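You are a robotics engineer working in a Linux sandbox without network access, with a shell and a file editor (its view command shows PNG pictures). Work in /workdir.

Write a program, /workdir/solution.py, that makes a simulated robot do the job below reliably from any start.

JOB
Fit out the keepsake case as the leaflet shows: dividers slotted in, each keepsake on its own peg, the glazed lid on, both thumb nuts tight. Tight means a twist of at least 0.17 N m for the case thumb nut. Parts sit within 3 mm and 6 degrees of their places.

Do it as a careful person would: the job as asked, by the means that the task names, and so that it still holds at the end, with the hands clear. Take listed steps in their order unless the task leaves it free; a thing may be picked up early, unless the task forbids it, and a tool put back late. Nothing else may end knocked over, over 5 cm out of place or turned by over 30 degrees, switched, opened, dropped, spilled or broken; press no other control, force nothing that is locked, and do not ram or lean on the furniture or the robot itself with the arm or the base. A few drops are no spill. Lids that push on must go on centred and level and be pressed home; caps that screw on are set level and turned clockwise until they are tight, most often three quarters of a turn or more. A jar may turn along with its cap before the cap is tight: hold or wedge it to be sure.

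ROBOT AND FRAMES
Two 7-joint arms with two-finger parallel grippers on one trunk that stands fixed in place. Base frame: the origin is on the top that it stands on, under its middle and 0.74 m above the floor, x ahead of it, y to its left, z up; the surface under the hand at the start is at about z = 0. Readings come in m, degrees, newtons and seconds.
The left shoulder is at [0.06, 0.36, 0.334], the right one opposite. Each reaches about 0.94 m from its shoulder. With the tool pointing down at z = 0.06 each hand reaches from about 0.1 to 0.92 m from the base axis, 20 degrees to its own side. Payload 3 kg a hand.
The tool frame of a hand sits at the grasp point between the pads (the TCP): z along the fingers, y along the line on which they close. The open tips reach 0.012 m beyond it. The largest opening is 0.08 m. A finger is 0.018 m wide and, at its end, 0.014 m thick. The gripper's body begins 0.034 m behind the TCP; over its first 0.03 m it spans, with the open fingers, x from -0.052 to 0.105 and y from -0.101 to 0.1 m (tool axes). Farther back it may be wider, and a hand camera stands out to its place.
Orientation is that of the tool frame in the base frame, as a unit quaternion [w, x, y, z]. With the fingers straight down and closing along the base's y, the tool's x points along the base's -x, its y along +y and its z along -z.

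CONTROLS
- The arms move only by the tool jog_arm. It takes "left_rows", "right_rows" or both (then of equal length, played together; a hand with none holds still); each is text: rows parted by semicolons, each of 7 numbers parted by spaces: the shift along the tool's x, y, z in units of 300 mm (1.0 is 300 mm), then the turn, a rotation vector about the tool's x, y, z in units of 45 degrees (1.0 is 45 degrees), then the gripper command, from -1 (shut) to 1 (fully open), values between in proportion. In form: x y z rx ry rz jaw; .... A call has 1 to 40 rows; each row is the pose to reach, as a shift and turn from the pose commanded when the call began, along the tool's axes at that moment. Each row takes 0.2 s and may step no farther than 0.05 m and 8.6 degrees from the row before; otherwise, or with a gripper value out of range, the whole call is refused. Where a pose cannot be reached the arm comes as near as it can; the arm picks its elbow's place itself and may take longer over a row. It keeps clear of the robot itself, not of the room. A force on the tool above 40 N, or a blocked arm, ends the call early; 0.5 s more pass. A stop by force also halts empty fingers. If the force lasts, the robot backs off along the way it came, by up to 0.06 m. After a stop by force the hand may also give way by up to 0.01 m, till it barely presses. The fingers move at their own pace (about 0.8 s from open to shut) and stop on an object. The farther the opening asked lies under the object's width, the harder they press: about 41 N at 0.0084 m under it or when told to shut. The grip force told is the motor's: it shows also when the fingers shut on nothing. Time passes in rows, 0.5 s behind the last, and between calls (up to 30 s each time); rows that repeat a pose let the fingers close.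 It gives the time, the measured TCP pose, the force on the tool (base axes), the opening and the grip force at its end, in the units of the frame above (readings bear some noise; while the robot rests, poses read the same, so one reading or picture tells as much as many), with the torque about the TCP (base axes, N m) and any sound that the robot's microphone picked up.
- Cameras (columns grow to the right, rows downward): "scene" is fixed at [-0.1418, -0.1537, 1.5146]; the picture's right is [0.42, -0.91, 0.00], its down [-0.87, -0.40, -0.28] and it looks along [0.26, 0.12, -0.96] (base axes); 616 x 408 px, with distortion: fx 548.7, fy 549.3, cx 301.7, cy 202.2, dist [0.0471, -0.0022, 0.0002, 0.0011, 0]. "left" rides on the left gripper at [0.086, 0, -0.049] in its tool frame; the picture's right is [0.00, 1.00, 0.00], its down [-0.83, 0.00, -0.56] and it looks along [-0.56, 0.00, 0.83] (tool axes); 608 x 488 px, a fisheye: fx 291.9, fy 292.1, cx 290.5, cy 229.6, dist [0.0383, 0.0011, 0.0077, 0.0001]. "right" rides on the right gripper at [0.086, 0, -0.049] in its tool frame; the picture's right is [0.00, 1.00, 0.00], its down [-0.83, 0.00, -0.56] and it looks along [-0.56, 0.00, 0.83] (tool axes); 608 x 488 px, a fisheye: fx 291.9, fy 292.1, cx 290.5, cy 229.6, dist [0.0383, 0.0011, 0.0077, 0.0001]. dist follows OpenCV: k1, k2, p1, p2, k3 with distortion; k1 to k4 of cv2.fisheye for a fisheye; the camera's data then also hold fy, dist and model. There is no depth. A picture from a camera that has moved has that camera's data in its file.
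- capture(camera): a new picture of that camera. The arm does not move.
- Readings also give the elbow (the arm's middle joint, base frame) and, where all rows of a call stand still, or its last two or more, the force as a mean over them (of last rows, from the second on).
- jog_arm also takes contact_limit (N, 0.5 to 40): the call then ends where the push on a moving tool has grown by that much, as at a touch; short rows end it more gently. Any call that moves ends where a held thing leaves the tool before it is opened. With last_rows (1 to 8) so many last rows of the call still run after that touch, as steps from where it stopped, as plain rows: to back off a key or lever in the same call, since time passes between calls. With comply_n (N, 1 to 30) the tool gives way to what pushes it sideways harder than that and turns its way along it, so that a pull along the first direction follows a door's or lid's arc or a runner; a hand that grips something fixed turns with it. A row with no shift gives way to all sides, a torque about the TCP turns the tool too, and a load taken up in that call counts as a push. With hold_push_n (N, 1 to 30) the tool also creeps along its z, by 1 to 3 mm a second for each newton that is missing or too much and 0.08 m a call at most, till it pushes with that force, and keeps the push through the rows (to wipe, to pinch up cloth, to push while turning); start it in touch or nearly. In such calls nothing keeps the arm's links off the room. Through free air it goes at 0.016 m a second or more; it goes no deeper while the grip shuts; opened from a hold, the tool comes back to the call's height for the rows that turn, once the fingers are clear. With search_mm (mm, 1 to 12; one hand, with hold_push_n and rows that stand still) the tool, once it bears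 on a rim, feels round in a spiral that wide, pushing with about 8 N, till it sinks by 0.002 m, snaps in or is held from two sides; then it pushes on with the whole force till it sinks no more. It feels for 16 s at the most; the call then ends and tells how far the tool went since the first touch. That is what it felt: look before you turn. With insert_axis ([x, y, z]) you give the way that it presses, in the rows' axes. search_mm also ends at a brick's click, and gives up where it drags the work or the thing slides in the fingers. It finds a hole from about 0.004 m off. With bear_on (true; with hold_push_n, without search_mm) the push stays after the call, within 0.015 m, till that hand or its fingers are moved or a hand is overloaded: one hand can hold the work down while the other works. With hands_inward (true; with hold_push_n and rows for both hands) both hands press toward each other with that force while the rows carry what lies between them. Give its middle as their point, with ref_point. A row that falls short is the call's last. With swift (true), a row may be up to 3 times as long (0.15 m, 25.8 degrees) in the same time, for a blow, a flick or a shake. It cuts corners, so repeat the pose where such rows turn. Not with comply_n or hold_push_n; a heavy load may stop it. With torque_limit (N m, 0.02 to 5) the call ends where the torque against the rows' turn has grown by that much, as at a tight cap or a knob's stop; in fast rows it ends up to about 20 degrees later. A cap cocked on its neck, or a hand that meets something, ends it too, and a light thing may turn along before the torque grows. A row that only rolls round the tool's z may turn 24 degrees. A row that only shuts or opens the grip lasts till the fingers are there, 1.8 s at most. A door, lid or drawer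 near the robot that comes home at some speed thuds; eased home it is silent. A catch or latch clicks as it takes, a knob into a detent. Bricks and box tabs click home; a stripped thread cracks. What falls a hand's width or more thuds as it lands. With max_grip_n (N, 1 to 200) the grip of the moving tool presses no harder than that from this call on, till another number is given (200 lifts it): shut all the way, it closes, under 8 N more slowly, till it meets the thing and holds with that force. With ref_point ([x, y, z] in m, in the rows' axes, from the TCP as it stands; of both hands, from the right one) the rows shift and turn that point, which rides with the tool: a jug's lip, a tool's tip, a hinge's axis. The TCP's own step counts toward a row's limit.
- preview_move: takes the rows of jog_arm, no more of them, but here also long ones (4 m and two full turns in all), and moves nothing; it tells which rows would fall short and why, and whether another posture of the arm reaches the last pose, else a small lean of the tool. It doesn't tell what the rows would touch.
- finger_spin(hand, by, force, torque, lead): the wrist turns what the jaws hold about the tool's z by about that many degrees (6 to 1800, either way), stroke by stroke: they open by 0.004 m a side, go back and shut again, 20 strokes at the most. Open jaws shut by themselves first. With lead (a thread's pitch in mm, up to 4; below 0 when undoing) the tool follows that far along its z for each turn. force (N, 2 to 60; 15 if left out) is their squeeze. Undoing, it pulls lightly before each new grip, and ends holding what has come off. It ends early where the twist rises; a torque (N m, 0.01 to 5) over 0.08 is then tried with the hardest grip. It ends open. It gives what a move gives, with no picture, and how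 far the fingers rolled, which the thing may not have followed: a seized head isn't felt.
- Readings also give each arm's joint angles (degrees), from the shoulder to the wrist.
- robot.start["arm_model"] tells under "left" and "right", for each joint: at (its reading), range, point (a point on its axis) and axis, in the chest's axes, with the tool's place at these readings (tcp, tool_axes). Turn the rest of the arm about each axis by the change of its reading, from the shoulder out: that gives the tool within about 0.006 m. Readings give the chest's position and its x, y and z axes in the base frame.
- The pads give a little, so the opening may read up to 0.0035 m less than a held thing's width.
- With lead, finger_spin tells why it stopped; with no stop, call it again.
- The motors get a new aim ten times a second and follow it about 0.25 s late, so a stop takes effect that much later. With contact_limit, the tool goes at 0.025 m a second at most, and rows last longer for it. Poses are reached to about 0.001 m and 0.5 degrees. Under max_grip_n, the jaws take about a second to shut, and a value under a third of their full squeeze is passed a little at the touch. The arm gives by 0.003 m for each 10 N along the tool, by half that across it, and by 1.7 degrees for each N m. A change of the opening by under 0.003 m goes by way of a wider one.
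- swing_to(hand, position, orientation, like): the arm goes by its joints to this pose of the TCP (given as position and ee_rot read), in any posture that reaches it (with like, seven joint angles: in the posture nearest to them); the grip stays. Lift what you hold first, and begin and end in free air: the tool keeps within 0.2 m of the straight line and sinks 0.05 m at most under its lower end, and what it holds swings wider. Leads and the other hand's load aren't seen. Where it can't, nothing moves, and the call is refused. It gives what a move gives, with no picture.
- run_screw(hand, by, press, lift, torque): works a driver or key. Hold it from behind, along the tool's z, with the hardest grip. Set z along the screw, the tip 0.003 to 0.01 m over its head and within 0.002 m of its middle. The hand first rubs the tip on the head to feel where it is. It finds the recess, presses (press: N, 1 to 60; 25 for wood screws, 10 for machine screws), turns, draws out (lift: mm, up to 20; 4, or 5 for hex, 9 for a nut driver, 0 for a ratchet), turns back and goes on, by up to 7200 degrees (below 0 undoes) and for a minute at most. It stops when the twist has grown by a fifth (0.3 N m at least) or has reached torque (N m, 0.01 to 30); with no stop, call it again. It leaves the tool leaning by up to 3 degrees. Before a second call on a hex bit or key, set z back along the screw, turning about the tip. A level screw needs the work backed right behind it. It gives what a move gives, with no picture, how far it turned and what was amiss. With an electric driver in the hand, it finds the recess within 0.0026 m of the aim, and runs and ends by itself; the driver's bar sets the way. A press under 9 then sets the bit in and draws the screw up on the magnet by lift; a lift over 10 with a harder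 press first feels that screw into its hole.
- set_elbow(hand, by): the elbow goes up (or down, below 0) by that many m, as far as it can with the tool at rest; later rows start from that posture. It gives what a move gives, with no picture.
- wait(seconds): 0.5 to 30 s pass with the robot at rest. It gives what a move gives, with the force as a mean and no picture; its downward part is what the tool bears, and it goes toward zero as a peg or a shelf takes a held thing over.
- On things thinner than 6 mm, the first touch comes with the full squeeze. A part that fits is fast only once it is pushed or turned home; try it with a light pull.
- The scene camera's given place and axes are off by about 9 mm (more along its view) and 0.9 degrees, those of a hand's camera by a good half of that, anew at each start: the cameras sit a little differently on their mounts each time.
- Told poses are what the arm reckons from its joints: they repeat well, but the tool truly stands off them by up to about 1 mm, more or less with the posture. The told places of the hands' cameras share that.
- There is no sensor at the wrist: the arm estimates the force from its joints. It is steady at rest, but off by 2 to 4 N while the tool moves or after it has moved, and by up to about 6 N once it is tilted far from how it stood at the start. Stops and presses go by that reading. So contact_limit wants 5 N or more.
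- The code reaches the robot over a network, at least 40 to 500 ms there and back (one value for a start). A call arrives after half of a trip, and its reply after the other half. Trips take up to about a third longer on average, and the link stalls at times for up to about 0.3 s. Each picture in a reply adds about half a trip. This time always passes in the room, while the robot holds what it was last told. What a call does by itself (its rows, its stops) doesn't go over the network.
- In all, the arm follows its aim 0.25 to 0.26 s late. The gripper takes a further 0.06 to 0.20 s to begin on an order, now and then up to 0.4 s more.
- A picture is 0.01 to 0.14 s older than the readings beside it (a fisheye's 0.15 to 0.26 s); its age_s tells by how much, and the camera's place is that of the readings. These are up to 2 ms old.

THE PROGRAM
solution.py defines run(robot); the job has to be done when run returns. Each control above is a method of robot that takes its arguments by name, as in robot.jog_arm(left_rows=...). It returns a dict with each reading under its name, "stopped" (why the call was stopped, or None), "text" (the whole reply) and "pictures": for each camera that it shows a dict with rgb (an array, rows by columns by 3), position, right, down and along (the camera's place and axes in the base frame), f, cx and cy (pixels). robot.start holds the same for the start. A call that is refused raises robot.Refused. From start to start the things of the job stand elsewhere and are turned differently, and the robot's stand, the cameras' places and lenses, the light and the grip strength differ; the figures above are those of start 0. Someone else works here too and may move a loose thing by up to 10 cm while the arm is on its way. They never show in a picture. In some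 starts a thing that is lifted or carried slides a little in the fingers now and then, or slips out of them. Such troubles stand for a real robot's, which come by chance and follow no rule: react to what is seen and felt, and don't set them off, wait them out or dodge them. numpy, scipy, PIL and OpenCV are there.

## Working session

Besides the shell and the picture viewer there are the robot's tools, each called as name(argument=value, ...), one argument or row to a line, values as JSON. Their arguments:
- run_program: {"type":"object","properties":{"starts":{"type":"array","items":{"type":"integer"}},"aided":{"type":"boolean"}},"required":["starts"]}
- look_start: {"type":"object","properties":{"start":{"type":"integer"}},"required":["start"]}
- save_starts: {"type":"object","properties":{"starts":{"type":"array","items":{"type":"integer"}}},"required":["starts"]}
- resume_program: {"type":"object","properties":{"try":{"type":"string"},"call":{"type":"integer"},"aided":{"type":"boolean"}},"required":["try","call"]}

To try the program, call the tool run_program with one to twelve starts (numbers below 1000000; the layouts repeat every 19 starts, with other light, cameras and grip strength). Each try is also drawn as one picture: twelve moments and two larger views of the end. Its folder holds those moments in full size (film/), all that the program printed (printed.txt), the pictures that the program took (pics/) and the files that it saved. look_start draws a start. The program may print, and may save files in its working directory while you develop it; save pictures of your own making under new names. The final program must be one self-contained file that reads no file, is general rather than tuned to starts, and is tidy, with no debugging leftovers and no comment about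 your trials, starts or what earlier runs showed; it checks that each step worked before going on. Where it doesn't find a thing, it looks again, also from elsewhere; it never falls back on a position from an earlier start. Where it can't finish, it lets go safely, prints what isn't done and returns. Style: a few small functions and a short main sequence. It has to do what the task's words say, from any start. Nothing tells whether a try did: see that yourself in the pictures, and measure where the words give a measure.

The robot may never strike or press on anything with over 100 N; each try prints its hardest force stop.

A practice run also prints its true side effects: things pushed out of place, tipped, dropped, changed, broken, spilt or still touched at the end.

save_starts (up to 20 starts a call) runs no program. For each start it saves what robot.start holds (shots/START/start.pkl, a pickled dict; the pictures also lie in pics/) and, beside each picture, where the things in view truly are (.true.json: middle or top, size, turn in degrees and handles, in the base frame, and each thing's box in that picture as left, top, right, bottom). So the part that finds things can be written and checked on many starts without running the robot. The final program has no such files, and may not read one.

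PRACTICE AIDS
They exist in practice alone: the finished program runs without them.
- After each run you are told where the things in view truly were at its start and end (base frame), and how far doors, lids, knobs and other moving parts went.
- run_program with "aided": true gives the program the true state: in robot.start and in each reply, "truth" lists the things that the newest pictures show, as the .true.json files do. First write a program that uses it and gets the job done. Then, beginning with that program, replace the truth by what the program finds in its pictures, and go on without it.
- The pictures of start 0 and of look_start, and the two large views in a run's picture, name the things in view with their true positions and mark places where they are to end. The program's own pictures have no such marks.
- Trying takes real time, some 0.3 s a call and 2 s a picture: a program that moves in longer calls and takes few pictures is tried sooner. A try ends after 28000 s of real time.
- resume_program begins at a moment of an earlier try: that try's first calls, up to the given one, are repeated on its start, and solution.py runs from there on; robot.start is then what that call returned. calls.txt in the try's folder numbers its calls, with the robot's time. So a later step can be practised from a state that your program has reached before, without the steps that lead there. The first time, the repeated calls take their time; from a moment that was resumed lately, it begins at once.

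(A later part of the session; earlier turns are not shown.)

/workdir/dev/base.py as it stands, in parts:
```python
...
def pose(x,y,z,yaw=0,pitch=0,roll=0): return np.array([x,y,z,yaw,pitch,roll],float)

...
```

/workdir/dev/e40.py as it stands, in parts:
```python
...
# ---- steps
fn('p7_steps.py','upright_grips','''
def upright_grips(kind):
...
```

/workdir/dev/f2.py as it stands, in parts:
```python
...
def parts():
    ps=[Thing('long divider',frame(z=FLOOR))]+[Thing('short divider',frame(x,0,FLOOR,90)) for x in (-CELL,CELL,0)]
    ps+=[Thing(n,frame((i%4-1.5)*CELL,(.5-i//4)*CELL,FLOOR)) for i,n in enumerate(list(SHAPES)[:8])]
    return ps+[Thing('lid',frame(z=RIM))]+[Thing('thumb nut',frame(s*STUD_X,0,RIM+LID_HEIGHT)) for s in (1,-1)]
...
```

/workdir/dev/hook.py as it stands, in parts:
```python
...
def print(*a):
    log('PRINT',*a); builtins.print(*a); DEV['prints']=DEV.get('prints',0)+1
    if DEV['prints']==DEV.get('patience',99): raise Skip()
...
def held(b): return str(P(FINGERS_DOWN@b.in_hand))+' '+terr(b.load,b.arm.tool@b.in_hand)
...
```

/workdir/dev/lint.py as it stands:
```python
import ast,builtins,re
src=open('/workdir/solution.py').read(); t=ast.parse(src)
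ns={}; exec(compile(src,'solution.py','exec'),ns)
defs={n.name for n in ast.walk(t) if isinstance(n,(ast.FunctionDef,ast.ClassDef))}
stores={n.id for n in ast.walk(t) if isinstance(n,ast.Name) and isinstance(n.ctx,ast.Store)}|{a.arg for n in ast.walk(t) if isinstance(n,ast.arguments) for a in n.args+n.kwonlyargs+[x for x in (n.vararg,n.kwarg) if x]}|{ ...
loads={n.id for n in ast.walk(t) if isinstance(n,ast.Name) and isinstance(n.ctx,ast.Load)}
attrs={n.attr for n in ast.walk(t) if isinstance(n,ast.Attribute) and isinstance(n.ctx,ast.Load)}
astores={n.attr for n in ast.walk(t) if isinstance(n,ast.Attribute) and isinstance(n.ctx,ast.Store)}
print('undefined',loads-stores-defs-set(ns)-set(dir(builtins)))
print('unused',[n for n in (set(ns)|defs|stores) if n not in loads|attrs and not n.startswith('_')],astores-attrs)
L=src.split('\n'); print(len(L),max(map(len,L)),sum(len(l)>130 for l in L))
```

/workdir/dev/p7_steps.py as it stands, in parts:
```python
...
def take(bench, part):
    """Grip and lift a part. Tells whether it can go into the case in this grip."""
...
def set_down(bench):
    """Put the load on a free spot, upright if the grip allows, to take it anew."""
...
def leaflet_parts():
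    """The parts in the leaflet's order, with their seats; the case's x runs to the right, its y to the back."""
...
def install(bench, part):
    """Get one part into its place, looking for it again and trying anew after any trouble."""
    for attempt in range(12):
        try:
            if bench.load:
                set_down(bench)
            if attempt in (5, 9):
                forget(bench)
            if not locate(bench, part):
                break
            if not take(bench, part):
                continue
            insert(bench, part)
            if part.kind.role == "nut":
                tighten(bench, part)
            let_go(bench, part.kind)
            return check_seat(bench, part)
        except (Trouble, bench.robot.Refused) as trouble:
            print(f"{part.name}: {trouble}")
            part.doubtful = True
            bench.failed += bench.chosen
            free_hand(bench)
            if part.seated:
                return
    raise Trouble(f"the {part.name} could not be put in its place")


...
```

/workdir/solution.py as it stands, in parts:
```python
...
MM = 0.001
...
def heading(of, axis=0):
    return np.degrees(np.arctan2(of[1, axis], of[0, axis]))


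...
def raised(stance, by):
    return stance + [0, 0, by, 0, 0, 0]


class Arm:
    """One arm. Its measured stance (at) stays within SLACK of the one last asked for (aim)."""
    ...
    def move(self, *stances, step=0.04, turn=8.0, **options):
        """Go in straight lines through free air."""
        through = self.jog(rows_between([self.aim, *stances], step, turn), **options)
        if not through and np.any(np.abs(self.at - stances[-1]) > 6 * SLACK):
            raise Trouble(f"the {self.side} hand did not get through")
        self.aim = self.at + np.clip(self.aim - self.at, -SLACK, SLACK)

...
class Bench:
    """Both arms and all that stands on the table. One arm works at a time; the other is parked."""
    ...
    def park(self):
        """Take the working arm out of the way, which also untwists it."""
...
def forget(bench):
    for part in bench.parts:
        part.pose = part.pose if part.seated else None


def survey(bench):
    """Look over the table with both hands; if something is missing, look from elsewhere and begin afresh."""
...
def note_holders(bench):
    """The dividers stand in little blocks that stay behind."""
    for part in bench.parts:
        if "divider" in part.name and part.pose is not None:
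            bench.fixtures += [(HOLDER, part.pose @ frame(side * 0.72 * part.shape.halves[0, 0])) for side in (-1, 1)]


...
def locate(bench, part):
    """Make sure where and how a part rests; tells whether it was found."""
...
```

```bash
cd /workdir/dev; cp bak/044/p7_steps.py p7_steps.py; python - <<'E'
def rep(f,a,b):
    s=open(f).read(); assert s.count(a)==1,(f,a,s.count(a)); open(f,'w').write(s.replace(a,b))
rep('p7_steps.py','''            if bench.load:
                set_down(bench)
            if attempt in (5, 9):
                forget(bench)
            if not locate(bench, part):
                break
            if not take(bench, part):
                continue
''','''            # A divider that has caught and found no place to be set down is tried again as it is held.
            if not (bench.load and part.misses and part.kind.role == "divider"):
                if bench.load:
                    set_down(bench)
                if attempt in (5, 9):
                    forget(bench)
                if not locate(bench, part):
                    break
                if not take(bench, part):
                    continue
''')
E
cat > x9.py <<'E'


import time as _time
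def run(robot):
    t0, read = _time.time(), Arm.read
    count = [0]
    def timed(self, reply):
        count[0] += 1
        if _time.time() - t0 > 560 or count[0] > 135:
            raise KeyboardInterrupt
        return read(self, reply)
    Arm.read = timed
    try:
        bench = Bench(robot, leaflet_parts())
        for bench.arm in bench.arms:
            bench.arm.move(raised(bench.arm.aim, max(0, 0.37 - bench.arm.aim[2])))
            bench.park()
        survey(bench)
        note_holders(bench)
        print("mat", np.round(bench.mat[:2, 3], 3), round(heading(bench.mat), 1), "case", np.round(bench.case.pose[:2, 3], 3), round(heading(bench.case.pose), 1))
        install(bench, bench.parts[0])
        print("seated", bench.parts[0].seated, bench.parts[0].misses)
    except (KeyboardInterrupt, Trouble) as e:
        print("ended", repr(e), count, _time.time() - t0)
E
cat p[0-9]_*.py x9.py > ../solution.py; python -m py_compile ../solution.py
```

```text
(no output)
```

resume_program(
  try="044_start5714",
  call=1,
)

```text
start 5714: the program ran to its end; ended at 177 s after 96 calls; force stops 0; side effects: none; picture: runs/045_start5714/film.png
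truly, at the start (base frame, m): keepsake case middle [0.404, 0.172, 0.046], turned 81.0 degrees; long divider middle [0.289, 0.215, 0.022], turned -90.0 degrees; short divider middle [0.242, 0.295, 0.022], turned -90.0 degrees; short divider middle [0.242, 0.135, 0.022], turned -90.0 degrees; short divider middle [0.197, 0.215, 0.022], turned -90.0 degrees; urchin shell middle [0.108, 0.132, 0.011], turned -102.0 degrees; pine cone middle [0.416, -0.061, 0.028], turned -42.0 degrees; thread reel middle [0.258, -0.175, 0.016], turned -29.0 degrees; table bell middle [0.382, -0.166, 0.018], turned 90.0 degrees; bottle cork middle [0.53, -0.149, 0.018], turned -26.0 degrees; chess pawn middle [0.107, 0.04, 0.019], turned 1.0 degrees; toy lighthouse middle [0.431, -0.009, 0.028], turned 179.0 degrees; painted egg middle [0.187, -0.132, 0.026], turned 94.0 degrees; glazed case lid middle [0.302, 0.529, 0.017], turned 130.0 degrees; case thumb nut middle [0.208, 0.077, 0.014], turned 12.0 degrees; case thumb nut middle [0.338, -0.052, 0.014], turned 105.0 degrees
truly, at the end (base frame, m): keepsake case middle [0.403, 0.172, 0.046], turned 81.0 degrees; long divider middle [0.404, 0.172, 0.03], turned -99.0 degrees; short divider middle [0.242, 0.295, 0.022], turned -90.0 degrees; short divider middle [0.242, 0.135, 0.022], turned -90.0 degrees; short divider middle [0.197, 0.215, 0.022], turned -90.0 degrees; urchin shell middle [0.108, 0.132, 0.011], turned -102.0 degrees; pine cone middle [0.416, -0.061, 0.028], turned -42.0 degrees; thread reel middle [0.258, -0.175, 0.016], turned -29.0 degrees; table bell middle [0.382, -0.166, 0.018], turned 90.0 degrees; bottle cork middle [0.53, -0.149, 0.018], turned -26.0 degrees; chess pawn middle [0.107, 0.04, 0.019],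 turned 1.0 degrees; toy lighthouse middle [0.431, -0.009, 0.028], turned 179.0 degrees; painted egg middle [0.187, -0.132, 0.026], turned 94.0 degrees; glazed case lid middle [0.302, 0.529, 0.017], turned 130.0 degrees; case thumb nut middle [0.208, 0.077, 0.014], turned 12.0 degrees; case thumb nut middle [0.338, -0.052, 0.014], turned 105.0 degrees
mat [0.346 0.215] 180.0 case [0.403 0.172] -99.0
seated True 0
```

```bash
cd /workdir/dev; cat p[0-9]_*.py > ../solution.py; python lint.py; diff <(cat bak/044/p[0-9]_*.py) ../solution.py
```

```text
undefined set()
unused ['run'] set()
1456 130 0
1406,1413c1406,1415
<             if bench.load:
<                 set_down(bench)
<             if attempt in (5, 9):
<                 forget(bench)
<             if not locate(bench, part):
<                 break
<             if not take(bench, part):
<                 continue
---
>             # A divider that has caught and found no place to be set down is tried again as it is held.
>             if not (bench.load and part.misses and part.kind.role == "divider"):
>                 if bench.load:
>                     set_down(bench)
>                 if attempt in (5, 9):
>                     forget(bench)
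>                 if not locate(bench, part):
>                     break
>                 if not take(bench, part):
>                     continue
```

```bash
cd /workdir/dev; cat > x8.py <<'E'


_goes_in, _n = goes_in, [0]
def goes_in(arm, kind, goal):
    _n[0] += 1
    if _n[0] == 1:
        arm.move(raised(goal, kind.entry + 4 * MM), step=0.01)
        return False
    return _goes_in(arm, kind, goal)
def rest_options(bench, kind):
    return []
E
sed -i 's/> 560/> 450/' x9.py; cat p[0-9]_*.py x8.py x9.py > ../solution.py; python -m py_compile ../solution.py
```

```text
(no output)
```

resume_program(
  try="044_start5714",
  call=1,
)

```text
start 5714: the program ran to its end; ended at 187 s after 106 calls; force stops 0; side effects: none; picture: runs/046_start5714/film.png
truly, at the start (base frame, m): keepsake case middle [0.404, 0.172, 0.046], turned 81.0 degrees; long divider middle [0.289, 0.215, 0.022], turned -90.0 degrees; short divider middle [0.242, 0.295, 0.022], turned -90.0 degrees; short divider middle [0.242, 0.135, 0.022], turned -90.0 degrees; short divider middle [0.197, 0.215, 0.022], turned -90.0 degrees; urchin shell middle [0.108, 0.132, 0.011], turned -102.0 degrees; pine cone middle [0.416, -0.061, 0.028], turned -42.0 degrees; thread reel middle [0.258, -0.175, 0.016], turned -29.0 degrees; table bell middle [0.382, -0.166, 0.018], turned 90.0 degrees; bottle cork middle [0.53, -0.149, 0.018], turned -26.0 degrees; chess pawn middle [0.107, 0.04, 0.019], turned 1.0 degrees; toy lighthouse middle [0.431, -0.009, 0.028], turned 179.0 degrees; painted egg middle [0.187, -0.132, 0.026], turned 94.0 degrees; glazed case lid middle [0.302, 0.529, 0.017], turned 130.0 degrees; case thumb nut middle [0.208, 0.077, 0.014], turned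 12.0 degrees; case thumb nut middle [0.338, -0.052, 0.014], turned 105.0 degrees
truly, at the end (base frame, m): keepsake case middle [0.403, 0.172, 0.046], turned 81.0 degrees; long divider middle [0.403, 0.172, 0.03], turned -99.0 degrees; short divider middle [0.242, 0.295, 0.022], turned -90.0 degrees; short divider middle [0.242, 0.135, 0.022], turned -90.0 degrees; short divider middle [0.197, 0.215, 0.022], turned -90.0 degrees; urchin shell middle [0.108, 0.132, 0.011], turned -102.0 degrees; pine cone middle [0.416, -0.061, 0.028], turned -42.0 degrees; thread reel middle [0.258, -0.175, 0.016], turned -29.0 degrees; table bell middle [0.382, -0.166, 0.018], turned 90.0 degrees; bottle cork middle [0.53, -0.149, 0.018], turned -26.0 degrees; chess pawn middle [0.107, 0.04, 0.019], turned 1.0 degrees; toy lighthouse middle [0.431, -0.009, 0.028], turned 179.0 degrees; painted egg middle [0.187, -0.132, 0.026], turned 94.0 degrees; glazed case lid middle [0.302, 0.529, 0.017], turned 130.0 degrees; case thumb nut middle [0.208, 0.077, 0.014], turned 12.0 degrees; case thumb nut middle [0.338, -0.052, 0.014], turned 105.0 degrees
mat [0.346 0.215] 180.0 case [0.403 0.171] -99.0
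long divider: it does not go in
The hand does not come free: no hand finds room to get there
seated True 1
```

```bash
cd /workdir/dev; cat p[0-9]_*.py > ../solution.py; python lint.py; python -m py_compile ../solution.py && rm -rf ../__pycache__; diff <(cat bak/044/p[0-9]_*.py) ../solution.py | wc -l; tail -16 ../solution.py
```

```text
undefined set()
unused ['run'] set()
1456 130 0
20

def run(robot):
    bench = Bench(robot, leaflet_parts())
    try:
        for bench.arm in bench.arms:
            bench.arm.move(raised(bench.arm.aim, max(0, 0.37 - bench.arm.aim[2])))
            bench.park()
        survey(bench)
        note_holders(bench)
        for part in bench.parts:
            install(bench, part)
    except (Trouble, robot.Refused) as trouble:
        print("Stopped:", trouble)
    retire(bench)
    undone = [part.name + " (not felt to be tight)" * part.seated for part in bench.parts if part.slack or not part.seated]
    print("Not done: " + ", ".join(undone) if undone else "The case is fitted out.")
```

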